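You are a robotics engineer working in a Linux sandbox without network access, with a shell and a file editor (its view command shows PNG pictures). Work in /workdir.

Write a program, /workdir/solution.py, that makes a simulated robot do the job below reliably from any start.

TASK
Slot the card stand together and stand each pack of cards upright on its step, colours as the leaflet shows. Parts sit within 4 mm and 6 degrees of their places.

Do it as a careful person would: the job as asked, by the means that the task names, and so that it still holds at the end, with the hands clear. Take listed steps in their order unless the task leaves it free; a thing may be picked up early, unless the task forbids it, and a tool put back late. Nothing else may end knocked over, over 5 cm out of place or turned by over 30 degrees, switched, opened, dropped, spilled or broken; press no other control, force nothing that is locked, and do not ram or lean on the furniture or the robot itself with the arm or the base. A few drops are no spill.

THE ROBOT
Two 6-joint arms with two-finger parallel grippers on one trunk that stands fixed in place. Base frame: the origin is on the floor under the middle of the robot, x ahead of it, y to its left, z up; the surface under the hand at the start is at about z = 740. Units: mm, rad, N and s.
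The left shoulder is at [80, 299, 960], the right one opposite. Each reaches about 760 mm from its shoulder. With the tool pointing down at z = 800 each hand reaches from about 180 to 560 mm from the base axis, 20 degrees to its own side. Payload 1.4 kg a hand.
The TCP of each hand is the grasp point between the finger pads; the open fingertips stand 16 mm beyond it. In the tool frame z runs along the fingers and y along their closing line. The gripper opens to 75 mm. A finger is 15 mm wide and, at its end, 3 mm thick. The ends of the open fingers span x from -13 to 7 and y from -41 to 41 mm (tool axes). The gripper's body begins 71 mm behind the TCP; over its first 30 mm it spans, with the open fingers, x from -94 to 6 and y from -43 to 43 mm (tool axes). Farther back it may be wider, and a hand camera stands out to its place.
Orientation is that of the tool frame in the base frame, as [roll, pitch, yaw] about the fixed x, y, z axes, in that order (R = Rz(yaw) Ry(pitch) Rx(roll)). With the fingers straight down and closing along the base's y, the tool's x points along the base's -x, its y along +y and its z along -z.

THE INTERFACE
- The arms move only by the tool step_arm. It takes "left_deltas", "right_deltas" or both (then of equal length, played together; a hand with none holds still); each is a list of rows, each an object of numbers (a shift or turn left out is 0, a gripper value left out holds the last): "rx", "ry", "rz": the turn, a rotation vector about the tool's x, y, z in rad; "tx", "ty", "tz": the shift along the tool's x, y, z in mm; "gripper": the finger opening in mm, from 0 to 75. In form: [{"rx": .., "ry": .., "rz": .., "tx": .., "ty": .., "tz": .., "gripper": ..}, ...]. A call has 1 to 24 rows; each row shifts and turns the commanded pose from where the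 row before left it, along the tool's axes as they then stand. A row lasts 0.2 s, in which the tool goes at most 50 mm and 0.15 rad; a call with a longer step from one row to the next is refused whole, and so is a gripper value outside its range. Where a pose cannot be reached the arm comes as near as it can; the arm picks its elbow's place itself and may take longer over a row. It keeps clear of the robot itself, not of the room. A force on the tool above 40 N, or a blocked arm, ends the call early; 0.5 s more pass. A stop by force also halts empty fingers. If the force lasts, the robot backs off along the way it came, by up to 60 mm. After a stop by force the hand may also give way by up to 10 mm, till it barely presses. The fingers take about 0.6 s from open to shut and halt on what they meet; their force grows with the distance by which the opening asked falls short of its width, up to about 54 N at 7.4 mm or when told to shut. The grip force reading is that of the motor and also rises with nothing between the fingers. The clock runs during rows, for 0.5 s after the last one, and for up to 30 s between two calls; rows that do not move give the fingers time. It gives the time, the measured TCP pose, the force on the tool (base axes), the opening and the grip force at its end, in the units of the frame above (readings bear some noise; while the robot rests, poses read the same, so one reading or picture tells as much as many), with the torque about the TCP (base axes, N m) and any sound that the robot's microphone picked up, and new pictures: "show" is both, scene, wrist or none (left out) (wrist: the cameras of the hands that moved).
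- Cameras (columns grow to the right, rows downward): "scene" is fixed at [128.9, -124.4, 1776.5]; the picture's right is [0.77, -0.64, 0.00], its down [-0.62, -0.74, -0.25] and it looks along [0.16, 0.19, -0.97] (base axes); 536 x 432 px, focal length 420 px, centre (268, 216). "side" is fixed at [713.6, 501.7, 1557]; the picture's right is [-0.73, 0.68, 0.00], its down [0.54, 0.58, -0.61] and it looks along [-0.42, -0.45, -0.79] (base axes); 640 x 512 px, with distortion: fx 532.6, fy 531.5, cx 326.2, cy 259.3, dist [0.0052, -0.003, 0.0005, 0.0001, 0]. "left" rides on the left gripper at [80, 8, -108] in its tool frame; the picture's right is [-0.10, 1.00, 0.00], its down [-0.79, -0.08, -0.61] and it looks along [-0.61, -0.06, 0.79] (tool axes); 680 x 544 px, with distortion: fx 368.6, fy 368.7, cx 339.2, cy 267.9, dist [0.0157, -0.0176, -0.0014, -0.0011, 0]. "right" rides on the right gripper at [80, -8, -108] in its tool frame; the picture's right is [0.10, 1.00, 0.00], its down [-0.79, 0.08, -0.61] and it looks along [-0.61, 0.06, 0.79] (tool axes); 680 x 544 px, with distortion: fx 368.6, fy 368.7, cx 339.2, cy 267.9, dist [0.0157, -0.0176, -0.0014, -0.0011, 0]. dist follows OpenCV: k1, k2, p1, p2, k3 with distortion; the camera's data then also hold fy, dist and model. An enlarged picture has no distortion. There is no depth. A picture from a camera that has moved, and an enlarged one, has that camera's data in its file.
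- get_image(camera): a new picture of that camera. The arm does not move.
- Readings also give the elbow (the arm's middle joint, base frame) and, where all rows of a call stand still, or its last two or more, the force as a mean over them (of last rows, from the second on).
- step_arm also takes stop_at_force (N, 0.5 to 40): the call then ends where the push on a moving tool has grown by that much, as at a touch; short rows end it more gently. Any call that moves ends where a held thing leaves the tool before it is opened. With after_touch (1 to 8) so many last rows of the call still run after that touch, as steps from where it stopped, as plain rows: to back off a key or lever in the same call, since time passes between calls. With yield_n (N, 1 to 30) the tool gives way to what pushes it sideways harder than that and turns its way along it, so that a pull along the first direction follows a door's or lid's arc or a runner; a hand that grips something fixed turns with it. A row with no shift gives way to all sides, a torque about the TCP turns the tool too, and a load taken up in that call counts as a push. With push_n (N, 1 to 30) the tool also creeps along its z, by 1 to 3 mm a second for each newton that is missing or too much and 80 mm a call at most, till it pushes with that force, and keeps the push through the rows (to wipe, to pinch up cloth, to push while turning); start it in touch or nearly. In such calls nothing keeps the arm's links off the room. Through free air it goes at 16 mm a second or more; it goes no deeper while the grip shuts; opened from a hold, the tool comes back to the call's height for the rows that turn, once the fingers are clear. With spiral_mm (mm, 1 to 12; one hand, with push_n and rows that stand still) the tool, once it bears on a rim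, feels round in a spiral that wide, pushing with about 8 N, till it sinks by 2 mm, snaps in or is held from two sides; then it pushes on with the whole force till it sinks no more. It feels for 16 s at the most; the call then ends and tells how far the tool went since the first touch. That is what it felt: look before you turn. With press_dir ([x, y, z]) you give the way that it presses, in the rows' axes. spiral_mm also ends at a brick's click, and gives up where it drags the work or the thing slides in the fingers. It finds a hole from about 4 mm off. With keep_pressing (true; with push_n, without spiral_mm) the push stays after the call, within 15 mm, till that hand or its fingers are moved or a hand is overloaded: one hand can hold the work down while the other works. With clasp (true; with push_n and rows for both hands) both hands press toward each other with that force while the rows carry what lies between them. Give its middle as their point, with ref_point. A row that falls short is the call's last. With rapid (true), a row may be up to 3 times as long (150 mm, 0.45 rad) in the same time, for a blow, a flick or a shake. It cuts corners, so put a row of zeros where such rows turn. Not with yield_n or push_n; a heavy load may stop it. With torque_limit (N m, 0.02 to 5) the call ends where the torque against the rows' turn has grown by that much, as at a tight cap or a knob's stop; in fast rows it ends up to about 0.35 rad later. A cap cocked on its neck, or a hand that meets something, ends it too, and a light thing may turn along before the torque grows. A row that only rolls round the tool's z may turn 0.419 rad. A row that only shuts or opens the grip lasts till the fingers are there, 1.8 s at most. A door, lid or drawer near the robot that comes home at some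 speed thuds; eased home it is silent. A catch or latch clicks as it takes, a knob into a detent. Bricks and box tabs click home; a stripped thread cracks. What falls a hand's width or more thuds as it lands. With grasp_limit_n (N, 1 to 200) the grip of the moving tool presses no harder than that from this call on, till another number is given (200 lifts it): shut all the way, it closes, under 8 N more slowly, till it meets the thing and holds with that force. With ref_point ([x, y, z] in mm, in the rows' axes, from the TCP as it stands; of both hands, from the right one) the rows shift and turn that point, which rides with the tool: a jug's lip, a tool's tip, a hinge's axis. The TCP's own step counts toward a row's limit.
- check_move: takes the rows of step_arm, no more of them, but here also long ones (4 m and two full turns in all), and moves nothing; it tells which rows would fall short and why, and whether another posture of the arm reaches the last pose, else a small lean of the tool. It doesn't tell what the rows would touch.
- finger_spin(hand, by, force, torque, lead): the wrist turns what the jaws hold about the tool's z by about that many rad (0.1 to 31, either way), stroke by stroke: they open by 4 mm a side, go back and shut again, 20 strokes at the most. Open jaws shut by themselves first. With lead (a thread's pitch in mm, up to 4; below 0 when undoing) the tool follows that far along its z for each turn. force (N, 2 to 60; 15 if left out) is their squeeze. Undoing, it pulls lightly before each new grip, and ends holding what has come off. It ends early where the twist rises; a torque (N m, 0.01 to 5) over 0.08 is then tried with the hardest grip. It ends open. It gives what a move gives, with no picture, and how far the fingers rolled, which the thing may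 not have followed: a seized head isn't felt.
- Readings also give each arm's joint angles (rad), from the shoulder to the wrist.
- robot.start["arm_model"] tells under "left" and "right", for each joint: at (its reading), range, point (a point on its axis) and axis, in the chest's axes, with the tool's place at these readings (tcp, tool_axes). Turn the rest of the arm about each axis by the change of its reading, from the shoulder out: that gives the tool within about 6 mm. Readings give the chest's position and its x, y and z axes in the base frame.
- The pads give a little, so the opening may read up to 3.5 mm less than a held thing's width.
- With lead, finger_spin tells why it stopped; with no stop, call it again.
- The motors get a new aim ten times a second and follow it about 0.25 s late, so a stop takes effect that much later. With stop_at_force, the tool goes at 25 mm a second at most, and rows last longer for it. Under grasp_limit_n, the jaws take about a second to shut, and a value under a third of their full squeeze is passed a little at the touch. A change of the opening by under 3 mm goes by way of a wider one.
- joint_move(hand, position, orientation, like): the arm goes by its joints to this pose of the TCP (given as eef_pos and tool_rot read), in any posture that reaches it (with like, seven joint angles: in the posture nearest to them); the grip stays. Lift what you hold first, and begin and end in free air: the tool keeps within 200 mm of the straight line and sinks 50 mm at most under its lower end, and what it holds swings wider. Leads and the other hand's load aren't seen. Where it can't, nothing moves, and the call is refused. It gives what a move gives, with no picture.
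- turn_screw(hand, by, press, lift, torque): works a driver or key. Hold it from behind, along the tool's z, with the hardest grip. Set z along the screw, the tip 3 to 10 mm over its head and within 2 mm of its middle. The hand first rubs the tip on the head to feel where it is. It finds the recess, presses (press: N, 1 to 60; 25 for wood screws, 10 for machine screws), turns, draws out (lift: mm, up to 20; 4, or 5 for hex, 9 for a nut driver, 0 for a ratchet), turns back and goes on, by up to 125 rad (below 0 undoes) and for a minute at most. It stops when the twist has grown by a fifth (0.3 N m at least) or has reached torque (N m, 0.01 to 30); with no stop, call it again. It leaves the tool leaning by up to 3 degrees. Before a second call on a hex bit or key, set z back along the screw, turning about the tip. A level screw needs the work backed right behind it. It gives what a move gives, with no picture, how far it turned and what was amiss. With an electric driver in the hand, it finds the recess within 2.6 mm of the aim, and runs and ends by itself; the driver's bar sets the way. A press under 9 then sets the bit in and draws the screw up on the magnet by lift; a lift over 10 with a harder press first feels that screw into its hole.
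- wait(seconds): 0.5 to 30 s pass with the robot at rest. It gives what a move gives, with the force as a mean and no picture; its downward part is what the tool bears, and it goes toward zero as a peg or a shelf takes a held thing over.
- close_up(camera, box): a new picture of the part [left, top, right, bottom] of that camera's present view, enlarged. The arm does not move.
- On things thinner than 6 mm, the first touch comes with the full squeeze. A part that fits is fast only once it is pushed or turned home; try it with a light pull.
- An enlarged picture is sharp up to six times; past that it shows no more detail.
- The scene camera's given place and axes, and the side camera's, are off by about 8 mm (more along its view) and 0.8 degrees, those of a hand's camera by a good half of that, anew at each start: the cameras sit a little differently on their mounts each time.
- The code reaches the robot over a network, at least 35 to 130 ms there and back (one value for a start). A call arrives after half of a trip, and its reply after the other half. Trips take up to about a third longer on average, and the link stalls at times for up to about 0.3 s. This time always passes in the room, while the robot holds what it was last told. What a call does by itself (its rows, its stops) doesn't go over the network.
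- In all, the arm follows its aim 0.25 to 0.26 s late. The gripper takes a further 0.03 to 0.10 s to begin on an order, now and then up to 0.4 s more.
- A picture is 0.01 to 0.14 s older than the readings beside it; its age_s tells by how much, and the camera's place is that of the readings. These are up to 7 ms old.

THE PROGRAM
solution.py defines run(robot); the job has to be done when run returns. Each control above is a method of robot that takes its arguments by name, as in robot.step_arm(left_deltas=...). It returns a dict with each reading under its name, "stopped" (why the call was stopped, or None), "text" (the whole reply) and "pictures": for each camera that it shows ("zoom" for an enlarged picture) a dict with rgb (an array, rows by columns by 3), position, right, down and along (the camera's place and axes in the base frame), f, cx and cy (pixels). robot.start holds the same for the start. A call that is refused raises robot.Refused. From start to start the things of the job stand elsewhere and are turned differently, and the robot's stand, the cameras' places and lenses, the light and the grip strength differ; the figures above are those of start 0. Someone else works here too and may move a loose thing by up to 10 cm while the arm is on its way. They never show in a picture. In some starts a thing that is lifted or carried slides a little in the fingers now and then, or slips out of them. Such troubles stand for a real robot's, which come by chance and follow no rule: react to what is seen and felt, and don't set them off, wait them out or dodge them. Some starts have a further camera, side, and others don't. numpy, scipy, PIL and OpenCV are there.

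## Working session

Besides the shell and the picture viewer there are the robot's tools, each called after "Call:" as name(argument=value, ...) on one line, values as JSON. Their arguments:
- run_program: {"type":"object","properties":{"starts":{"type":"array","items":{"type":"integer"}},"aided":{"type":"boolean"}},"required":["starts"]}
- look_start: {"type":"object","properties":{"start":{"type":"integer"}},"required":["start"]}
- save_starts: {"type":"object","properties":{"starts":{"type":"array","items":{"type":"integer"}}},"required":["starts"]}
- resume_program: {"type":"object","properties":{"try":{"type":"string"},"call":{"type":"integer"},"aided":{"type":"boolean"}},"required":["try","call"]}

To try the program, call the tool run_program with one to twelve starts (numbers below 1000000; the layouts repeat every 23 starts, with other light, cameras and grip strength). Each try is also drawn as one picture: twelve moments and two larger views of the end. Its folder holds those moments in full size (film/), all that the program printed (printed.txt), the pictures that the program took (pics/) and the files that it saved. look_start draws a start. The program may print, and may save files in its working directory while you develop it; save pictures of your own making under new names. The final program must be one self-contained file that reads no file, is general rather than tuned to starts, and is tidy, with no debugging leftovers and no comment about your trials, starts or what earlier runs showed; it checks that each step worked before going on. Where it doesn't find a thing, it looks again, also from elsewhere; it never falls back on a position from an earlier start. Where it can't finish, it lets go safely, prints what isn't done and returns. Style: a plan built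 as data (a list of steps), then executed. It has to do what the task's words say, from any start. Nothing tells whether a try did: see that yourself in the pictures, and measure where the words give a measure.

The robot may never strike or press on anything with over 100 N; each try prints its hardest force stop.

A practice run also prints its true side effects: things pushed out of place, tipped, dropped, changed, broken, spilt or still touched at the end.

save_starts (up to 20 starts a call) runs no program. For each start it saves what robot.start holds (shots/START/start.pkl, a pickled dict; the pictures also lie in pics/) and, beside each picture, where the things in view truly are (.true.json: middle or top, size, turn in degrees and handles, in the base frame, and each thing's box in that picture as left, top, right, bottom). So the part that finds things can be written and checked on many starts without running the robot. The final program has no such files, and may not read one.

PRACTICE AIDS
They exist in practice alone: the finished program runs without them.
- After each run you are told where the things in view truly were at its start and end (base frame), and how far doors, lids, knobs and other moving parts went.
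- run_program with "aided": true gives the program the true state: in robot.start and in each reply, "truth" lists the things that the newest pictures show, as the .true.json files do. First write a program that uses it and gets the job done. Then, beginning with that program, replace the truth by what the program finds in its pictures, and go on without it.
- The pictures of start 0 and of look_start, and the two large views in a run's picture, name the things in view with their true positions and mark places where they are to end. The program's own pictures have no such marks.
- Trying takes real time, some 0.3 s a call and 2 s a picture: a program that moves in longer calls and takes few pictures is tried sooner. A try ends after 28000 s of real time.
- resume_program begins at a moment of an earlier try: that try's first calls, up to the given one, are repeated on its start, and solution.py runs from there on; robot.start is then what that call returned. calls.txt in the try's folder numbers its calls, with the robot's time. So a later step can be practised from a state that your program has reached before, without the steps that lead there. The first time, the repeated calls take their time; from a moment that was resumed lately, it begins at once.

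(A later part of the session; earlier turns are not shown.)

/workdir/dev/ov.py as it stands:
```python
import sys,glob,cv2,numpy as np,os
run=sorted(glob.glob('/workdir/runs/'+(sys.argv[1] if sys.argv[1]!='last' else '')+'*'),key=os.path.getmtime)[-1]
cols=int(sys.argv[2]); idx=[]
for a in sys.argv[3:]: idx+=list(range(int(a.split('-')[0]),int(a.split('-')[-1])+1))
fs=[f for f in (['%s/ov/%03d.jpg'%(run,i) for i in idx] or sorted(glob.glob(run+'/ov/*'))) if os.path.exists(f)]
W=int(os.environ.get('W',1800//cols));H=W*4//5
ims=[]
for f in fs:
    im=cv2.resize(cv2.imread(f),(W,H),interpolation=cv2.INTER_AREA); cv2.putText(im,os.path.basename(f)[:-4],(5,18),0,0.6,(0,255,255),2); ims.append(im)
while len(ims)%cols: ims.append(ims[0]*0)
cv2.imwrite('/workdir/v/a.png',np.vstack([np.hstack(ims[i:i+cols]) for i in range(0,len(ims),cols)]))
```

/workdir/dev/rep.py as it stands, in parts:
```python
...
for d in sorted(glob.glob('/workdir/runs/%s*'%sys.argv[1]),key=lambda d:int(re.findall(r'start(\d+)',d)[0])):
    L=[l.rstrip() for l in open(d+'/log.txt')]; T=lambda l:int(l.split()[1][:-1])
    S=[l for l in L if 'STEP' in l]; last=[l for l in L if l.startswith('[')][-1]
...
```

Call:
run_program(starts=[0,1,3,6,7,8,9,12,15,16,18,19], aided=true)

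```text
start 0: the simulator could not run this start; take another

start 1: the program ran to its end; ended at 1359 s after 536 calls; force stops 0; side effects: none; picture: runs/016_start1/film.png
truly, at the start (base frame, mm): card stand base middle [507.0, 34.0, 749.0], turned 112.0 degrees; stepped cheek middle [500.0, 393.0, 838.0], turned -90.0 degrees; stepped cheek middle [529.0, -312.0, 838.0], turned -78.0 degrees; teal name slat middle [400.0, 275.0, 790.0], turned -90.0 degrees; plain slat middle [440.0, 275.0, 790.0], turned -90.0 degrees; plain slat middle [480.0, 275.0, 790.0], turned -90.0 degrees; plain slat middle [520.0, 275.0, 790.0], turned -90.0 degrees; plain slat middle [560.0, 275.0, 790.0], turned -90.0 degrees; plain slat middle [600.0, 275.0, 790.0], turned -90.0 degrees; yellow notecard pack middle [506.0, -199.0, 793.0], turned -78.0 degrees; pink notecard pack middle [602.0, -179.0, 793.0], turned -78.0 degrees; green notecard pack middle [410.0, -218.0, 793.0], turned -78.0 degrees; purple notecard pack middle [458.0, -209.0, 793.0], turned -78.0 degrees; blue notecard pack middle [554.0, -189.0, 793.0], turned -78.0 degrees; card pack tray middle [513.0, -234.0, 756.0], turned -78.0 degrees; slat tray middle [500.0, 305.0, 756.0], turned -90.0 degrees
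truly, at the end (base frame, mm): card stand base middle [412.0, -1.0, 749.0], turned -89.0 degrees; stepped cheek middle [411.0, 44.0, 837.0], turned -89.0 degrees; stepped cheek middle [413.0, -46.0, 837.0], turned -89.0 degrees; teal name slat middle [360.0, -1.0, 802.0], turned -89.0 degrees; plain slat middle [380.0, -1.0, 828.0], turned -89.0 degrees; plain slat middle [401.0, -1.0, 854.0], turned -89.0 degrees; plain slat middle [422.0, -1.0, 880.0], turned -89.0 degrees; plain slat middle [443.0, 0.0, 906.0], turned -89.0 degrees; plain slat middle [465.0, 0.0, 932.0], turned -89.0 degrees; yellow notecard pack middle [369.0, -3.0, 859.0], turned -89.0 degrees; pink notecard pack middle [389.0, 0.0, 885.0], turned -89.0 degrees; green notecard pack middle [410.0, -1.0, 911.0], turned -89.0 degrees; purple notecard pack middle [431.0, 0.0, 937.0], turned -89.0 degrees; blue notecard pack middle [452.0, -1.0, 963.0], turned -89.0 degrees; slat tray middle [499.0, 305.0, 756.0], turned -90.0 degrees; card pack tray middle [509.0, -235.0, 756.0], turned -78.0 degrees

start 3: the program ran to its end; ended at 1326 s after 529 calls; force stops 0; side effects: none; picture: runs/016_start3/film.png
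truly, at the start (base frame, mm): card stand base middle [449.0, 15.0, 749.0], turned -17.0 degrees; stepped cheek middle [491.0, 353.0, 838.0], turned -85.0 degrees; stepped cheek middle [520.0, -356.0, 838.0], turned -86.0 degrees; teal name slat middle [403.0, 226.0, 790.0], turned -85.0 degrees; plain slat middle [443.0, 230.0, 790.0], turned -85.0 degrees; plain slat middle [483.0, 234.0, 790.0], turned -85.0 degrees; plain slat middle [523.0, 237.0, 790.0], turned -85.0 degrees; plain slat middle [562.0, 241.0, 790.0], turned -85.0 degrees; plain slat middle [602.0, 245.0, 790.0], turned -85.0 degrees; yellow notecard pack middle [512.0, -241.0, 793.0], turned -86.0 degrees; pink notecard pack middle [610.0, -234.0, 793.0], turned -86.0 degrees; green notecard pack middle [414.0, -247.0, 793.0], turned -86.0 degrees; purple notecard pack middle [463.0, -244.0, 793.0], turned -86.0 degrees; blue notecard pack middle [561.0, -238.0, 793.0], turned -86.0 degrees; slat tray middle [500.0, 265.0, 756.0], turned -85.0 degrees; card pack tray middle [514.0, -277.0, 756.0], turned -86.0 degrees
truly, at the end (base frame, mm): card stand base middle [412.0, -17.0, 749.0], turned -89.0 degrees; stepped cheek middle [411.0, 28.0, 837.0], turned -89.0 degrees; stepped cheek middle [413.0, -62.0, 837.0], turned -89.0 degrees; teal name slat middle [359.0, -18.0, 802.0], turned -89.0 degrees; plain slat middle [380.0, -18.0, 828.0], turned -89.0 degrees; plain slat middle [400.0, -17.0, 854.0], turned -89.0 degrees; plain slat middle [422.0, -17.0, 880.0], turned -89.0 degrees; plain slat middle [442.0, -17.0, 906.0], turned -89.0 degrees; plain slat middle [464.0, -17.0, 932.0], turned -89.0 degrees; yellow notecard pack middle [368.0, -18.0, 859.0], turned -89.0 degrees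; pink notecard pack middle [388.0, -20.0, 885.0], turned -89.0 degrees; green notecard pack middle [409.0, -20.0, 911.0], turned -89.0 degrees; purple notecard pack middle [430.0, -19.0, 937.0], turned -89.0 degrees; blue notecard pack middle [451.0, -19.0, 963.0], turned -89.0 degrees; slat tray middle [499.0, 265.0, 756.0], turned -85.0 degrees; card pack tray middle [514.0, -276.0, 756.0], turned -86.0 degrees

start 6: the program ran to its end; ended at 1181 s after 486 calls; force stops 0; side effects: none; picture: runs/016_start6/film.png
truly, at the start (base frame, mm): card stand base middle [460.0, -15.0, 749.0], turned -157.0 degrees; stepped cheek middle [461.0, 352.0, 838.0], turned -101.0 degrees; stepped cheek middle [450.0, -345.0, 838.0], turned -90.0 degrees; teal name slat middle [339.0, 257.0, 790.0], turned -101.0 degrees; plain slat middle [379.0, 249.0, 790.0], turned -101.0 degrees; plain slat middle [418.0, 241.0, 790.0], turned -101.0 degrees; plain slat middle [457.0, 233.0, 790.0], turned -101.0 degrees; plain slat middle [496.0, 225.0, 790.0], turned -101.0 degrees; plain slat middle [535.0, 217.0, 790.0], turned -101.0 degrees; yellow notecard pack middle [450.0, -229.0, 793.0], turned -90.0 degrees; pink notecard pack middle [548.0, -229.0, 793.0], turned -90.0 degrees; green notecard pack middle [352.0, -229.0, 793.0], turned -90.0 degrees; purple notecard pack middle [401.0, -229.0, 793.0], turned -90.0 degrees; blue notecard pack middle [499.0, -229.0, 793.0], turned -90.0 degrees; card pack tray middle [450.0, -265.0, 756.0], turned -90.0 degrees; slat tray middle [443.0, 266.0, 756.0], turned -101.0 degrees
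truly, at the end (base frame, mm): card stand base middle [351.0, -20.0, 749.0], turned -89.0 degrees; stepped cheek middle [351.0, 25.0, 837.0], turned -89.0 degrees; stepped cheek middle [351.0, -65.0, 837.0], turned -89.0 degrees; teal name slat middle [299.0, -21.0, 802.0], turned -89.0 degrees; plain slat middle [319.0, -20.0, 828.0], turned -89.0 degrees; plain slat middle [340.0, -20.0, 854.0], turned -89.0 degrees; plain slat middle [362.0, -20.0, 880.0], turned -89.0 degrees; plain slat middle [382.0, -20.0, 906.0], turned -89.0 degrees; plain slat middle [403.0, -20.0, 932.0], turned -89.0 degrees; yellow notecard pack middle [309.0, -22.0, 859.0], turned -89.0 degrees; pink notecard pack middle [329.0, -21.0, 885.0], turned -89.0 degrees; green notecard pack middle [349.0, -21.0, 911.0], turned -89.0 degrees; purple notecard pack middle [372.0, -21.0, 937.0], turned -89.0 degrees; blue notecard pack middle [391.0, -19.0, 963.0], turned -89.0 degrees; card pack tray middle [449.0, -265.0, 756.0], turned -90.0 degrees; slat tray middle [442.0, 267.0, 756.0], turned -101.0 degrees

start 7: the program ran to its end; ended at 1203 s after 482 calls; force stops 0; side effects: none; picture: runs/016_start7/film.png
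truly, at the start (base frame, mm): card stand base middle [488.0, -123.0, 749.0], turned 10.0 degrees; stepped cheek middle [443.0, 237.0, 838.0], turned -86.0 degrees; stepped cheek middle [447.0, -460.0, 838.0], turned -93.0 degrees; teal name slat middle [351.0, 113.0, 790.0], turned -86.0 degrees; plain slat middle [391.0, 115.0, 790.0], turned -86.0 degrees; plain slat middle [431.0, 118.0, 790.0], turned -86.0 degrees; plain slat middle [471.0, 121.0, 790.0], turned -86.0 degrees; plain slat middle [511.0, 124.0, 790.0], turned -86.0 degrees; plain slat middle [551.0, 126.0, 790.0], turned -86.0 degrees; yellow notecard pack middle [453.0, -344.0, 793.0], turned -93.0 degrees; pink notecard pack middle [551.0, -349.0, 793.0], turned -93.0 degrees; green notecard pack middle [355.0, -339.0, 793.0], turned -93.0 degrees; purple notecard pack middle [404.0, -341.0, 793.0], turned -93.0 degrees; blue notecard pack middle [502.0, -346.0, 793.0], turned -93.0 degrees; card pack tray middle [451.0, -380.0, 756.0], turned -93.0 degrees; slat tray middle [449.0, 149.0, 756.0], turned -86.0 degrees
truly, at the end (base frame, mm): card stand base middle [366.0, -94.0, 749.0], turned -90.0 degrees; stepped cheek middle [366.0, -49.0, 837.0], turned -90.0 degrees; stepped cheek middle [366.0, -140.0, 837.0], turned -90.0 degrees; teal name slat middle [314.0, -94.0, 802.0], turned -90.0 degrees; plain slat middle [335.0, -94.0, 828.0], turned -91.0 degrees; plain slat middle [356.0, -94.0, 854.0], turned -91.0 degrees; plain slat middle [377.0, -94.0, 880.0], turned -90.0 degrees; plain slat middle [398.0, -95.0, 906.0], turned -90.0 degrees; plain slat middle [419.0, -95.0, 932.0], turned -91.0 degrees; yellow notecard pack middle [325.0, -94.0, 859.0], turned -91.0 degrees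; pink notecard pack middle [345.0, -95.0, 885.0], turned -90.0 degrees; green notecard pack middle [365.0, -96.0, 911.0], turned -91.0 degrees; purple notecard pack middle [386.0, -95.0, 937.0], turned -91.0 degrees; blue notecard pack middle [409.0, -95.0, 963.0], turned -91.0 degrees; card pack tray middle [451.0, -380.0, 756.0], turned -93.0 degrees

start 8: the simulator could not run this start; take another

start 9: the simulator could not run this start; take another

start 12: the program ran to its end; ended at 1287 s after 515 calls; force stops 0; side effects: none; picture: runs/016_start12/film.png
truly, at the start (base frame, mm): card stand base middle [422.0, -7.0, 749.0], turned 161.0 degrees; stepped cheek middle [453.0, 341.0, 838.0], turned -92.0 degrees; stepped cheek middle [485.0, -360.0, 838.0], turned -80.0 degrees; teal name slat middle [349.0, 227.0, 790.0], turned -92.0 degrees; plain slat middle [389.0, 226.0, 790.0], turned -92.0 degrees; plain slat middle [429.0, 224.0, 790.0], turned -92.0 degrees; plain slat middle [469.0, 223.0, 790.0], turned -92.0 degrees; plain slat middle [509.0, 221.0, 790.0], turned -92.0 degrees; plain slat middle [549.0, 220.0, 790.0], turned -92.0 degrees; yellow notecard pack middle [465.0, -245.0, 793.0], turned -80.0 degrees; pink notecard pack middle [562.0, -229.0, 793.0], turned -80.0 degrees; green notecard pack middle [369.0, -262.0, 793.0], turned -80.0 degrees; purple notecard pack middle [417.0, -254.0, 793.0], turned -80.0 degrees; blue notecard pack middle [514.0, -237.0, 793.0], turned -80.0 degrees; card pack tray middle [471.0, -281.0, 756.0], turned -80.0 degrees; slat tray middle [450.0, 253.0, 756.0], turned -92.0 degrees
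truly, at the end (base frame, mm): card stand base middle [371.0, -11.0, 749.0], turned -90.0 degrees; stepped cheek middle [370.0, 34.0, 837.0], turned -90.0 degrees; stepped cheek middle [371.0, -56.0, 837.0], turned -90.0 degrees; teal name slat middle [319.0, -11.0, 802.0], turned -89.0 degrees; plain slat middle [339.0, -11.0, 828.0], turned -89.0 degrees; plain slat middle [360.0, -11.0, 854.0], turned -89.0 degrees; plain slat middle [381.0, -11.0, 880.0], turned -89.0 degrees; plain slat middle [402.0, -11.0, 906.0], turned -89.0 degrees; plain slat middle [423.0, -11.0, 932.0], turned -89.0 degrees; yellow notecard pack middle [328.0, -11.0, 859.0], turned -89.0 degrees; pink notecard pack middle [348.0, -12.0, 885.0], turned -89.0 degrees; green notecard pack middle [369.0, -11.0, 911.0], turned -89.0 degrees; purple notecard pack middle [390.0, -12.0, 937.0], turned -89.0 degrees; blue notecard pack middle [411.0, -11.0, 963.0], turned -88.0 degrees; card pack tray middle [472.0, -281.0, 756.0], turned -80.0 degrees; slat tray middle [450.0, 254.0, 756.0], turned -92.0 degrees

start 15: the simulator could not run this start; take another

start 16: the program ran to its end; ended at 1257 s after 511 calls; force stops 0; side effects: none; picture: runs/016_start16/film.png
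truly, at the start (base frame, mm): card stand base middle [360.0, 38.0, 749.0], turned 76.0 degrees; stepped cheek middle [474.0, 398.0, 838.0], turned -106.0 degrees; stepped cheek middle [467.0, -309.0, 838.0], turned -87.0 degrees; teal name slat middle [345.0, 313.0, 790.0], turned -106.0 degrees; plain slat middle [384.0, 302.0, 790.0], turned -106.0 degrees; plain slat middle [422.0, 291.0, 790.0], turned -106.0 degrees; plain slat middle [461.0, 280.0, 790.0], turned -106.0 degrees; plain slat middle [499.0, 268.0, 790.0], turned -106.0 degrees; plain slat middle [538.0, 257.0, 790.0], turned -106.0 degrees; yellow notecard pack middle [460.0, -193.0, 793.0], turned -87.0 degrees; pink notecard pack middle [558.0, -187.0, 793.0], turned -87.0 degrees; green notecard pack middle [362.0, -199.0, 793.0], turned -87.0 degrees; purple notecard pack middle [411.0, -196.0, 793.0], turned -87.0 degrees; blue notecard pack middle [509.0, -190.0, 793.0], turned -87.0 degrees; card pack tray middle [462.0, -229.0, 756.0], turned -87.0 degrees; slat tray middle [450.0, 314.0, 756.0], turned -106.0 degrees
truly, at the end (base frame, mm): card stand base middle [361.0, 10.0, 749.0], turned -89.0 degrees; stepped cheek middle [361.0, 55.0, 837.0], turned -89.0 degrees; stepped cheek middle [362.0, -35.0, 837.0], turned -89.0 degrees; teal name slat middle [309.0, 9.0, 802.0], turned -89.0 degrees; plain slat middle [330.0, 9.0, 828.0], turned -89.0 degrees; plain slat middle [351.0, 9.0, 854.0], turned -89.0 degrees; plain slat middle [371.0, 10.0, 880.0], turned -89.0 degrees; plain slat middle [393.0, 10.0, 906.0], turned -89.0 degrees; plain slat middle [414.0, 11.0, 932.0], turned -89.0 degrees; yellow notecard pack middle [320.0, 8.0, 859.0], turned -89.0 degrees; pink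 notecard pack middle [341.0, 8.0, 885.0], turned -89.0 degrees; green notecard pack middle [360.0, 8.0, 911.0], turned -89.0 degrees; purple notecard pack middle [381.0, 7.0, 937.0], turned -90.0 degrees; blue notecard pack middle [405.0, 8.0, 963.0], turned -89.0 degrees; slat tray middle [451.0, 314.0, 756.0], turned -106.0 degrees; card pack tray middle [462.0, -229.0, 756.0], turned -87.0 degrees

start 18: the program did not end by itself; ended at 112 s after 56 calls; force stops 0; side effects: none; picture: runs/016_start18/film.png
truly, at the start (base frame, mm): card stand base middle [514.0, -39.0, 749.0], turned 97.0 degrees; stepped cheek middle [452.0, 300.0, 838.0], turned -93.0 degrees; stepped cheek middle [456.0, -394.0, 838.0], turned -94.0 degrees; teal name slat middle [345.0, 188.0, 790.0], turned -93.0 degrees; plain slat middle [385.0, 185.0, 790.0], turned -93.0 degrees; plain slat middle [425.0, 183.0, 790.0], turned -93.0 degrees; plain slat middle [465.0, 181.0, 790.0], turned -93.0 degrees; plain slat middle [505.0, 178.0, 790.0], turned -93.0 degrees; plain slat middle [545.0, 176.0, 790.0], turned -93.0 degrees; yellow notecard pack middle [464.0, -278.0, 793.0], turned -94.0 degrees; pink notecard pack middle [562.0, -285.0, 793.0], turned -94.0 degrees; green notecard pack middle [366.0, -271.0, 793.0], turned -94.0 degrees; purple notecard pack middle [415.0, -275.0, 793.0], turned -94.0 degrees; blue notecard pack middle [513.0, -282.0, 793.0], turned -94.0 degrees; card pack tray middle [461.0, -314.0, 756.0], turned -94.0 degrees; slat tray middle [447.0, 212.0, 756.0], turned -93.0 degrees
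truly, at the end (base frame, mm): card stand base middle [454.0, -52.0, 749.0], turned 21.0 degrees; stepped cheek middle [452.0, 300.0, 838.0], turned -93.0 degrees; stepped cheek middle [456.0, -394.0, 838.0], turned -94.0 degrees; teal name slat middle [345.0, 188.0, 790.0], turned -93.0 degrees; plain slat middle [385.0, 185.0, 790.0], turned -93.0 degrees; plain slat middle [425.0, 183.0, 790.0], turned -93.0 degrees; plain slat middle [465.0, 181.0, 790.0], turned -93.0 degrees; plain slat middle [505.0, 178.0, 790.0], turned -93.0 degrees; plain slat middle [545.0, 176.0, 790.0], turned -93.0 degrees; yellow notecard pack middle [464.0, -278.0, 793.0], turned -94.0 degrees; pink notecard pack middle [562.0, -285.0, 793.0], turned -94.0 degrees; green notecard pack middle [366.0, -271.0, 793.0], turned -94.0 degrees; purple notecard pack middle [415.0, -275.0, 793.0], turned -94.0 degrees; blue notecard pack middle [513.0, -282.0, 793.0], turned -94.0 degrees; card pack tray middle [461.0, -314.0, 756.0], turned -94.0 degrees; slat tray middle [447.0, 212.0, 756.0], turned -93.0 degrees

start 19: the program ran to its end; ended at 1370 s after 535 calls; force stops 0; side effects: none; picture: runs/016_start19/film.png
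truly, at the start (base frame, mm): card stand base middle [545.0, 40.0, 749.0], turned -19.0 degrees; stepped cheek middle [500.0, 393.0, 838.0], turned -90.0 degrees; stepped cheek middle [529.0, -314.0, 838.0], turned -73.0 degrees; teal name slat middle [400.0, 275.0, 790.0], turned -90.0 degrees; plain slat middle [440.0, 275.0, 790.0], turned -90.0 degrees; plain slat middle [480.0, 275.0, 790.0], turned -90.0 degrees; plain slat middle [520.0, 275.0, 790.0], turned -90.0 degrees; plain slat middle [560.0, 275.0, 790.0], turned -90.0 degrees; plain slat middle [600.0, 275.0, 790.0], turned -90.0 degrees; yellow notecard pack middle [495.0, -203.0, 793.0], turned -73.0 degrees; pink notecard pack middle [589.0, -175.0, 793.0], turned -73.0 degrees; green notecard pack middle [401.0, -232.0, 793.0], turned -73.0 degrees; purple notecard pack middle [448.0, -218.0, 793.0], turned -73.0 degrees; blue notecard pack middle [542.0, -189.0, 793.0], turned -73.0 degrees; card pack tray middle [505.0, -238.0, 756.0], turned -73.0 degrees; slat tray middle [500.0, 305.0, 756.0], turned -90.0 degrees
truly, at the end (base frame, mm): card stand base middle [406.0, -5.0, 749.0], turned -90.0 degrees; stepped cheek middle [405.0, 40.0, 837.0], turned -90.0 degrees; stepped cheek middle [405.0, -50.0, 837.0], turned -90.0 degrees; teal name slat middle [352.0, -5.0, 802.0], turned -90.0 degrees; plain slat middle [374.0, -5.0, 828.0], turned -90.0 degrees; plain slat middle [394.0, -5.0, 854.0], turned -90.0 degrees; plain slat middle [415.0, -5.0, 880.0], turned -90.0 degrees; plain slat middle [436.0, -5.0, 906.0], turned -90.0 degrees; plain slat middle [458.0, -5.0, 932.0], turned -90.0 degrees; yellow notecard pack middle [362.0, -3.0, 859.0], turned -90.0 degrees; pink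 notecard pack middle [383.0, -4.0, 885.0], turned -90.0 degrees; green notecard pack middle [402.0, -4.0, 911.0], turned -90.0 degrees; purple notecard pack middle [424.0, -4.0, 937.0], turned -90.0 degrees; blue notecard pack middle [446.0, -4.0, 963.0], turned -89.0 degrees; slat tray middle [499.0, 305.0, 756.0], turned -90.0 degrees; card pack tray middle [505.0, -237.0, 756.0], turned -73.0 degrees
```

```bash
cd /workdir; ls runs | grep 016; for s in 0 8 9 15 18; do ls runs/016_start$s 2>/dev/null | tr '\n' ' '; tail -2 runs/016_start$s/log.txt | cut -c1-160; tail -3 runs/016_start$s/printed.txt; done; free -m; cat /sys/fs/cgroup/memory.max /sys/fs/cgroup/memory.peak /sys/fs/cgroup/memory.events 2>/dev/null; df -h /workdir | tail -1; du -sh runs; sed -i "s|^    L=\[l.rstrip|    if not glob.glob(d+'/log.txt'): continue\n    L=[l.rstrip|" dev/rep.py; python3 dev/rep.py 016
```

```text
016_start0
016_start1
016_start12
016_start15
016_start16
016_start18
016_start19
016_start3
016_start6
016_start7
016_start8
016_start9
log.txt ov pics printed.txt solution.py [365 843s 1244s]    hold moved [-0.56  0.82  0.11  0.14  0.32  0.28] base [358.59  47.85] 0.74
[365 843s 1244s]   watch [ 1.17  1.13 14.4   0.05  0.32  0.25] F [ 0.3  1.3 -0.9]
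log.txt ov pics printed.txt solution.py [336 786s 1210s]   grasp ((0, (0, 0, 77)), 1.5707963267948966, 20) slack 0.37 reach 0.05 cost 4.7 free 3.6
[336 786s 1210s]    travel right via 1 checks 47 ends [26.1  27.39] goal [ 0.12  1.13  0.47  1.38 -0.31 -1.44]
log.txt ov pics printed.txt solution.py [295 725s 1144s]    located right moved [ 2.49  1.36  1.18  0.17 -0.01 -0.1 ] prior [3.28 3.   2.75 0.6  0.63 0.67]
[295 725s 1144s]    travel left via 1 checks 11 ends [44.88 27.7 ] goal [-0.59  0.64  0.86  1.32  0.44  0.87]
log.txt ov pics printed.txt solution.py [344 839s 1249s]    settle right 2.26 sag [ 2.66 -1.4   8.54 -4.9   0.73  1.23]
[345 841s 1251s]   gripped 11.4 q [-0.03  0.74  1.42  1.   -0.18 -1.64]
calls.txt film film.png log.txt ov pics printed.txt solution.py [53 105s 108s]   base plan 5.754190494532722 [31.53 67.7   5.54] from [446.15 -53.4  111.19] goal [360.   -18.82   0.  ]
[53 105s 108s]    travel right via 0 checks 0 ends [38.42 48.3 ] goal [ 0.63  0.6   1.66  0.78 -0.36 -1.36]
               total        used        free      shared  buff/cache   available
Mem:            3984         351        3237          13         624        3633
Swap:              0           0           0
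/dev/vda        252G  3.5G   78G   5% /
2.0G	runs
start0 steps 120 112 78 74 67 67 74 78 78 58 | match min 0.67 p10 0.81 
start1 steps 159 85 73 72 73 79 94 82 86 90 108 86 115 111 | match min 0.73 p10 0.83 
     in slat 2 from the front [190 469s 861s]    hold moved [ 2.06  0.52 -7.74 -1.23  0.56 -0.15] base [408.81   0.57] 0.36
     in slat 5 from the front [297 720s 1110s]    hold moved [ 0.45 -1.02 -9.12  0.08  0.47  0.22] base [406.43  -1.37] 0.79
     stand its pack on step 2 [395 974s 2300s] TRUE move card pack tray [ 513. -234.  756.  -78.] [ 510. -234.  756.  -78.]
     stand its pack on step 4 [469 1164s 2493s]    hold moved [ 4.81 -0.39 -7.3   0.77  1.75 -0.44] base [406.88  -0.  ] 0.78
     stand its pack on step 5 [513 1288s 2611s]    hold moved [ 4.18 -0.06 -8.79  0.74  1.46  0.31] base [405.78  -0.56] 1.02
start3 steps 67 77 58 74 68 74 79 68 110 108 109 137 115 108 | match min 0.65 p10 0.77 
     stand its pack on step 3 [411 995s 2356s]    hold moved [ 8.09 -4.88 -4.59 -1.14 -1.12 -1.08] base [408.74 -16.24] 0.69
     stand its pack on step 3 [421 1026s 2390s]    hold moved [-6.96  1.84  3.44 -0.25  0.78  0.24] base [408.39 -16.36] 0.56
start6 steps 66 74 90 73 74 68 76 72 72 94 84 82 86 96 | match min 0.69 p10 0.85 
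start7 steps 64 90 66 77 72 72 78 94 77 76 103 113 87 92 | match min 0.77 p10 0.82 
start8 steps 61 100 80 68 70 70 74 77 75 71 0 | match min 0.63 p10 0.83 
start9 steps 56 98 118 69 80 102 101 31 | match min 0.66 p10 0.84 
start12 steps 146 100 68 74 84 80 106 66 75 98 91 82 87 86 | match min 0.71 p10 0.82 
     stand its pack on step 3 [432 1062s 2417s]    hold moved [ 6.88 -4.6  -4.14 -0.99 -0.16 -1.12] base [385.93 -14.79] 0.65
start15 steps 68 104 119 70 78 71 85 84 102 21 | match min 0.77 p10 0.86 
start16 steps 123 62 90 91 85 67 75 76 110 78 72 87 86 79 | match min 0.68 p10 0.79 
     in slat 5 from the front [298 701s 1096s]    hold moved [ 2.7  -1.95 -7.94 -2.3   0.19 -0.05] base [366.82   1.63] 1.01
start18 steps 65 | match min 0.72 p10 0.77 
start19 steps 119 128 75 79 74 74 81 79 78 90 108 163 87 92 | match min 0.62 p10 0.74 
      set out the base [44 73s 72s]    TEXT ['stopped in row 11 (right hand): the held thing left the tool; the commanded pose is now the measured one']
      set out the base [44 73s 72s] TROUBLE the base slipped out of the fingers
     stand its pack on step 1 [354 860s 1233s]    hold moved [ 3.15 -1.39 -9.66  1.11  0.24  0.25] base [398.5   -0.29] -0.58
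     stand its pack on step 3 [428 1059s 2381s]    hold moved [ 7.78 -2.21 -3.72  0.1   1.47  0.02] base [398.46   1.25] -0.51
     stand its pack on step 3 [438 1091s 2420s]    hold moved [-1.19 -8.37  1.63 -4.05  0.89 -0.31] base [396.9    3.79] -0.85
     stand its pack on step 3 [447 1119s 2460s]    hold moved [-3.08 -7.36  0.86 -4.77  1.65  0.03] base [397.1   2.3] -0.58
     stand its pack on step 3 [458 1153s 2503s]    hold moved [-0.29 -2.76 -0.83 -2.69  0.    0.25] base [397.09   2.59] -0.58
     stand its pack on step 5 [519 1321s 2666s]    hold moved [ 1.89  1.01 -7.68  0.64  0.47 -1.18] base [396.4    1.73] -0.2
```

```bash
cd /workdir && sed -n '/STEP set out/,/STEP slot/p' runs/016_start19/log.txt | grep -e TRUE -e settle -e 'base ' -e TEXT | cut -c1-150 | head -24;  sed -n '/step 3/,/step 4/p' runs/016_start19/log.txt | grep -e watch -e shot -e rests -e 'hold mo' -e grasp| cut -c1-110 | sed 's/^\[[0-9]* \([0-9]*\)s [0-9]*s\]/\1/'
```

```text
[32 38s 42s]   base plan 3.3000000000000003 [27.82 67.7   3.61] from [539.32  45.23  70.44] goal [402.01   2.58   0.  ]
[36 52s 52s]    settle right 1.2 sag [-0.64  1.5  -2.52  1.86  0.02  0.26]
[37 52s 54s]   base aim [-0.19  0.06  0.52 -0.01  0.04  0.04]
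[39 56s 58s]   base dip [ 0.52  0.73 -0.39  0.02  0.12  0.19]
[40 58s 60s]   base grip 36.4
[41 63s 64s] TRUE move card stand base [545.  40. 749. -19.] [543.  39. 756. -19.]
[42 65s 66s]    settle right 4.65 sag [ 0.35 29.5   7.22 35.62 -6.99 12.89]
[43 71s 70s] TRUE move card stand base [543.  39. 756. -19.] [543.  41. 760. -19.]
[43 71s 70s]    settle right 0.69 sag [ 0.02 29.84  6.14 36.37 -7.07 13.18]
[44 73s 72s] TRUE move card stand base [543.  41. 760. -19.] [488.  34. 749. -18.]
[44 73s 72s]    TEXT ['stopped in row 11 (right hand): the held thing left the tool; the commanded pose is now the measured one']
[44 73s 72s] TROUBLE the base slipped out of the fingers
[49 85s 81s]   base plan 2.8767502315588476 [31.53 67.7   5.54] from [481.67  39.26  71.58] goal [402.06   2.59   0.  ]
[54 101s 92s]    settle right 3.84 sag [ -0.78  15.99 -18.27   6.66   0.15  -1.19]
[55 106s 95s]    settle right 2.45 sag [-0.67 12.51 -7.56  0.25  1.65  0.17]
[56 111s 99s]    settle right 2.36 sag [ -0.87  13.08 -13.59   5.87  -1.74  -1.26]
[57 111s 101s]   base aim [-1.72  0.39 -1.29 -0.37 -0.1  -0.17]
[59 116s 106s]   base dip [-0.92 -0.03 -1.75 -0.05  0.18 -0.13]
[60 118s 108s]   base grip 36.7
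[61 123s 113s] TRUE move card stand base [488.  34. 749. -18.] [487.  34. 756. -18.]
[62 125s 115s]    settle right 4.78 sag [ -1.1   36.57  -7.82  20.95 -21.44   5.7 ]
[63 130s 120s] TRUE move card stand base [487.  34. 756. -18.] [486.  34. 761. -18.]
[63 130s 120s]    settle right 1.35 sag [ -1.33  34.27  -3.42  19.04 -20.68   5.1 ]
[64 135s 124s] TRUE move card stand base [486.  34. 761. -18.] [408.   4. 751. -89.]
1023   grasp ((0, (0, 0, 77)), 1.5707963267948966, 30) slack 0.44 reach 0.13 cost 2.3 free 3.9
1027    shot 122 [0.87] [464 402]
1035    shot 123 [0.87] [478 416]
1055    shot 124 [0.88] [425 372]
1059    shot 125 [0.88] [600 530 139 135]
1059    hold moved [ 7.78 -2.21 -3.72  0.1   1.47  0.02] base [398.46   1.25] -0.51
1059   watch [ 6.41 -8.09 91.14 -0.41  0.92  0.02] F [-1.3 -1.1 -0.7]
1072    shot 126 [0.86] [614 530 155 143]
1072    hold moved [ 2.17 -2.   -1.82 -0.74 -1.27 -1.04] base [397.52   1.6 ] -0.54
1072   watch [-2.35 -2.76 70.31 -1.09 -1.15 -1.08] F [ 0.8 -0.6 -0.2]
1079    shot 127 [0.88] [623 551 158 149]
1079    hold moved [-0.57  0.25  1.35 -0.49 -0.68  0.36] base [397.38   1.65] -0.55
1079   watch [-4.4   0.23 73.25 -0.44 -0.82  0.28] F [ 1.7  0.3 -0.9]
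1091    shot 128 [0.74] [653 484 163 150]
1091    hold moved [-1.19 -8.37  1.63 -4.05  0.89 -0.31] base [396.9    3.79] -0.85
1091   watch [ 4.31  1.28 58.07  0.16 -1.62 -0.57] F [-0.4 -0.6 11.3]
1101    shot 129 [0.78] [611 479 159 152]
1101    hold moved [ 0.03  1.09  0.62 -1.29 -0.61  0.53] base [397.09   1.99] -0.7
1101   watch [-4.85  2.43 72.66 -1.32 -0.67  0.38] F [-2.7 -1.8 -3. ]
1107    shot 130 [0.82] [617 504 157 148]
1107    hold moved [ 0.19 -0.36 -0.75 -0.18 -0.24 -0.01] base [396.9    2.14] -0.64
1107   watch [-4.64 -1.86 69.97 -0.46  0.12 -0.16] F [ 0.7 -1.4 -1.3]
1119    shot 131 [0.79] [744 586 120 115]
1119    hold moved [-3.08 -7.36  0.86 -4.77  1.65  0.03] base [397.1   2.3] -0.58
1119   watch [-2.09 -1.65 29.47 -3.03  1.54 -0.04] F [-1.2 -0.9  0. ]
1129    shot 132 [0.76] [641 490 154 144]
1129    hold moved [ 2.85 -1.1  -0.49 -0.52 -0.89 -0.45] base [396.83   2.54] -0.59
1129   watch [-1.51 -1.63 70.9  -0.57 -0.91 -0.55] F [-1.4 -0.1 -1.5]
1135    shot 133 [0.71 0.72] [611 440 154 146]
1135    hold moved [ 0.45 -0.51  0.26  0.01  0.01 -0.13] base [396.85   2.5 ] -0.63
1135   watch [-5.09 -1.23 72.87 -0.26  0.03 -0.  ] F [-1.4  0.5 -1.5]
1147    shot 134 [0.77] [737 571 112 106]
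1147    hold moved [-0.89 -2.46 -0.61 -0.97  0.07 -0.07] base [397.35   2.97] -0.87
1147   watch [ 8.34  2.16 24.41  0.07 -1.14 -0.21] F [2.9 0.9 4. ]
1153    shot 135 [0.74] [862 634  78  77]
1153    hold moved [-0.29 -2.76 -0.83 -2.69  0.    0.25] base [397.09   2.59] -0.58
1153   watch [ 5.87 -0.37 -5.1  -2.63 -0.76 -0.18] F [ 0.4 -0.4  0.9]
1165    shot 136 [0.69 0.69 0.69 0.69] [870 602  77  76]
1165    hold moved [ 0.54 -1.02  1.01 -0.43  0.05 -0.11] base [397.11   1.5 ] -0.71
1165   watch [ 5.2  -2.91 -5.25 -1.27 -0.66  0.01] F [-0.3 -1.5 -1.3]
1177    shot 137 [0.68 0.68 0.68 0.68] [871 590  76  75]
1177    hold moved [-1.79 -0.14  2.66 -0.7  -0.39 -0.87] base [397.29   1.11] -0.79
1177   watch [ 2.41 -1.57 -3.29 -1.05 -1.32 -0.85] F [ 0.6  0.4 -1.9]
1177   rests [-1.41  1.76  0.82 -1.05 -1.32 -0.85]
1186    shot 138 [0.73] [903 662 152 152]
1186   watch [ 1.11 -0.55 -2.48 -0.4   0.11 -0.62] F [-0.9 -0.5 -1.3]
1186   rests [-1.49  1.7   0.32 -0.4   0.11 -0.62]
```

```bash
cd /workdir && python3 dev/ov.py 016_start19 2 127 128 137 138
```

```text
(no output)
```

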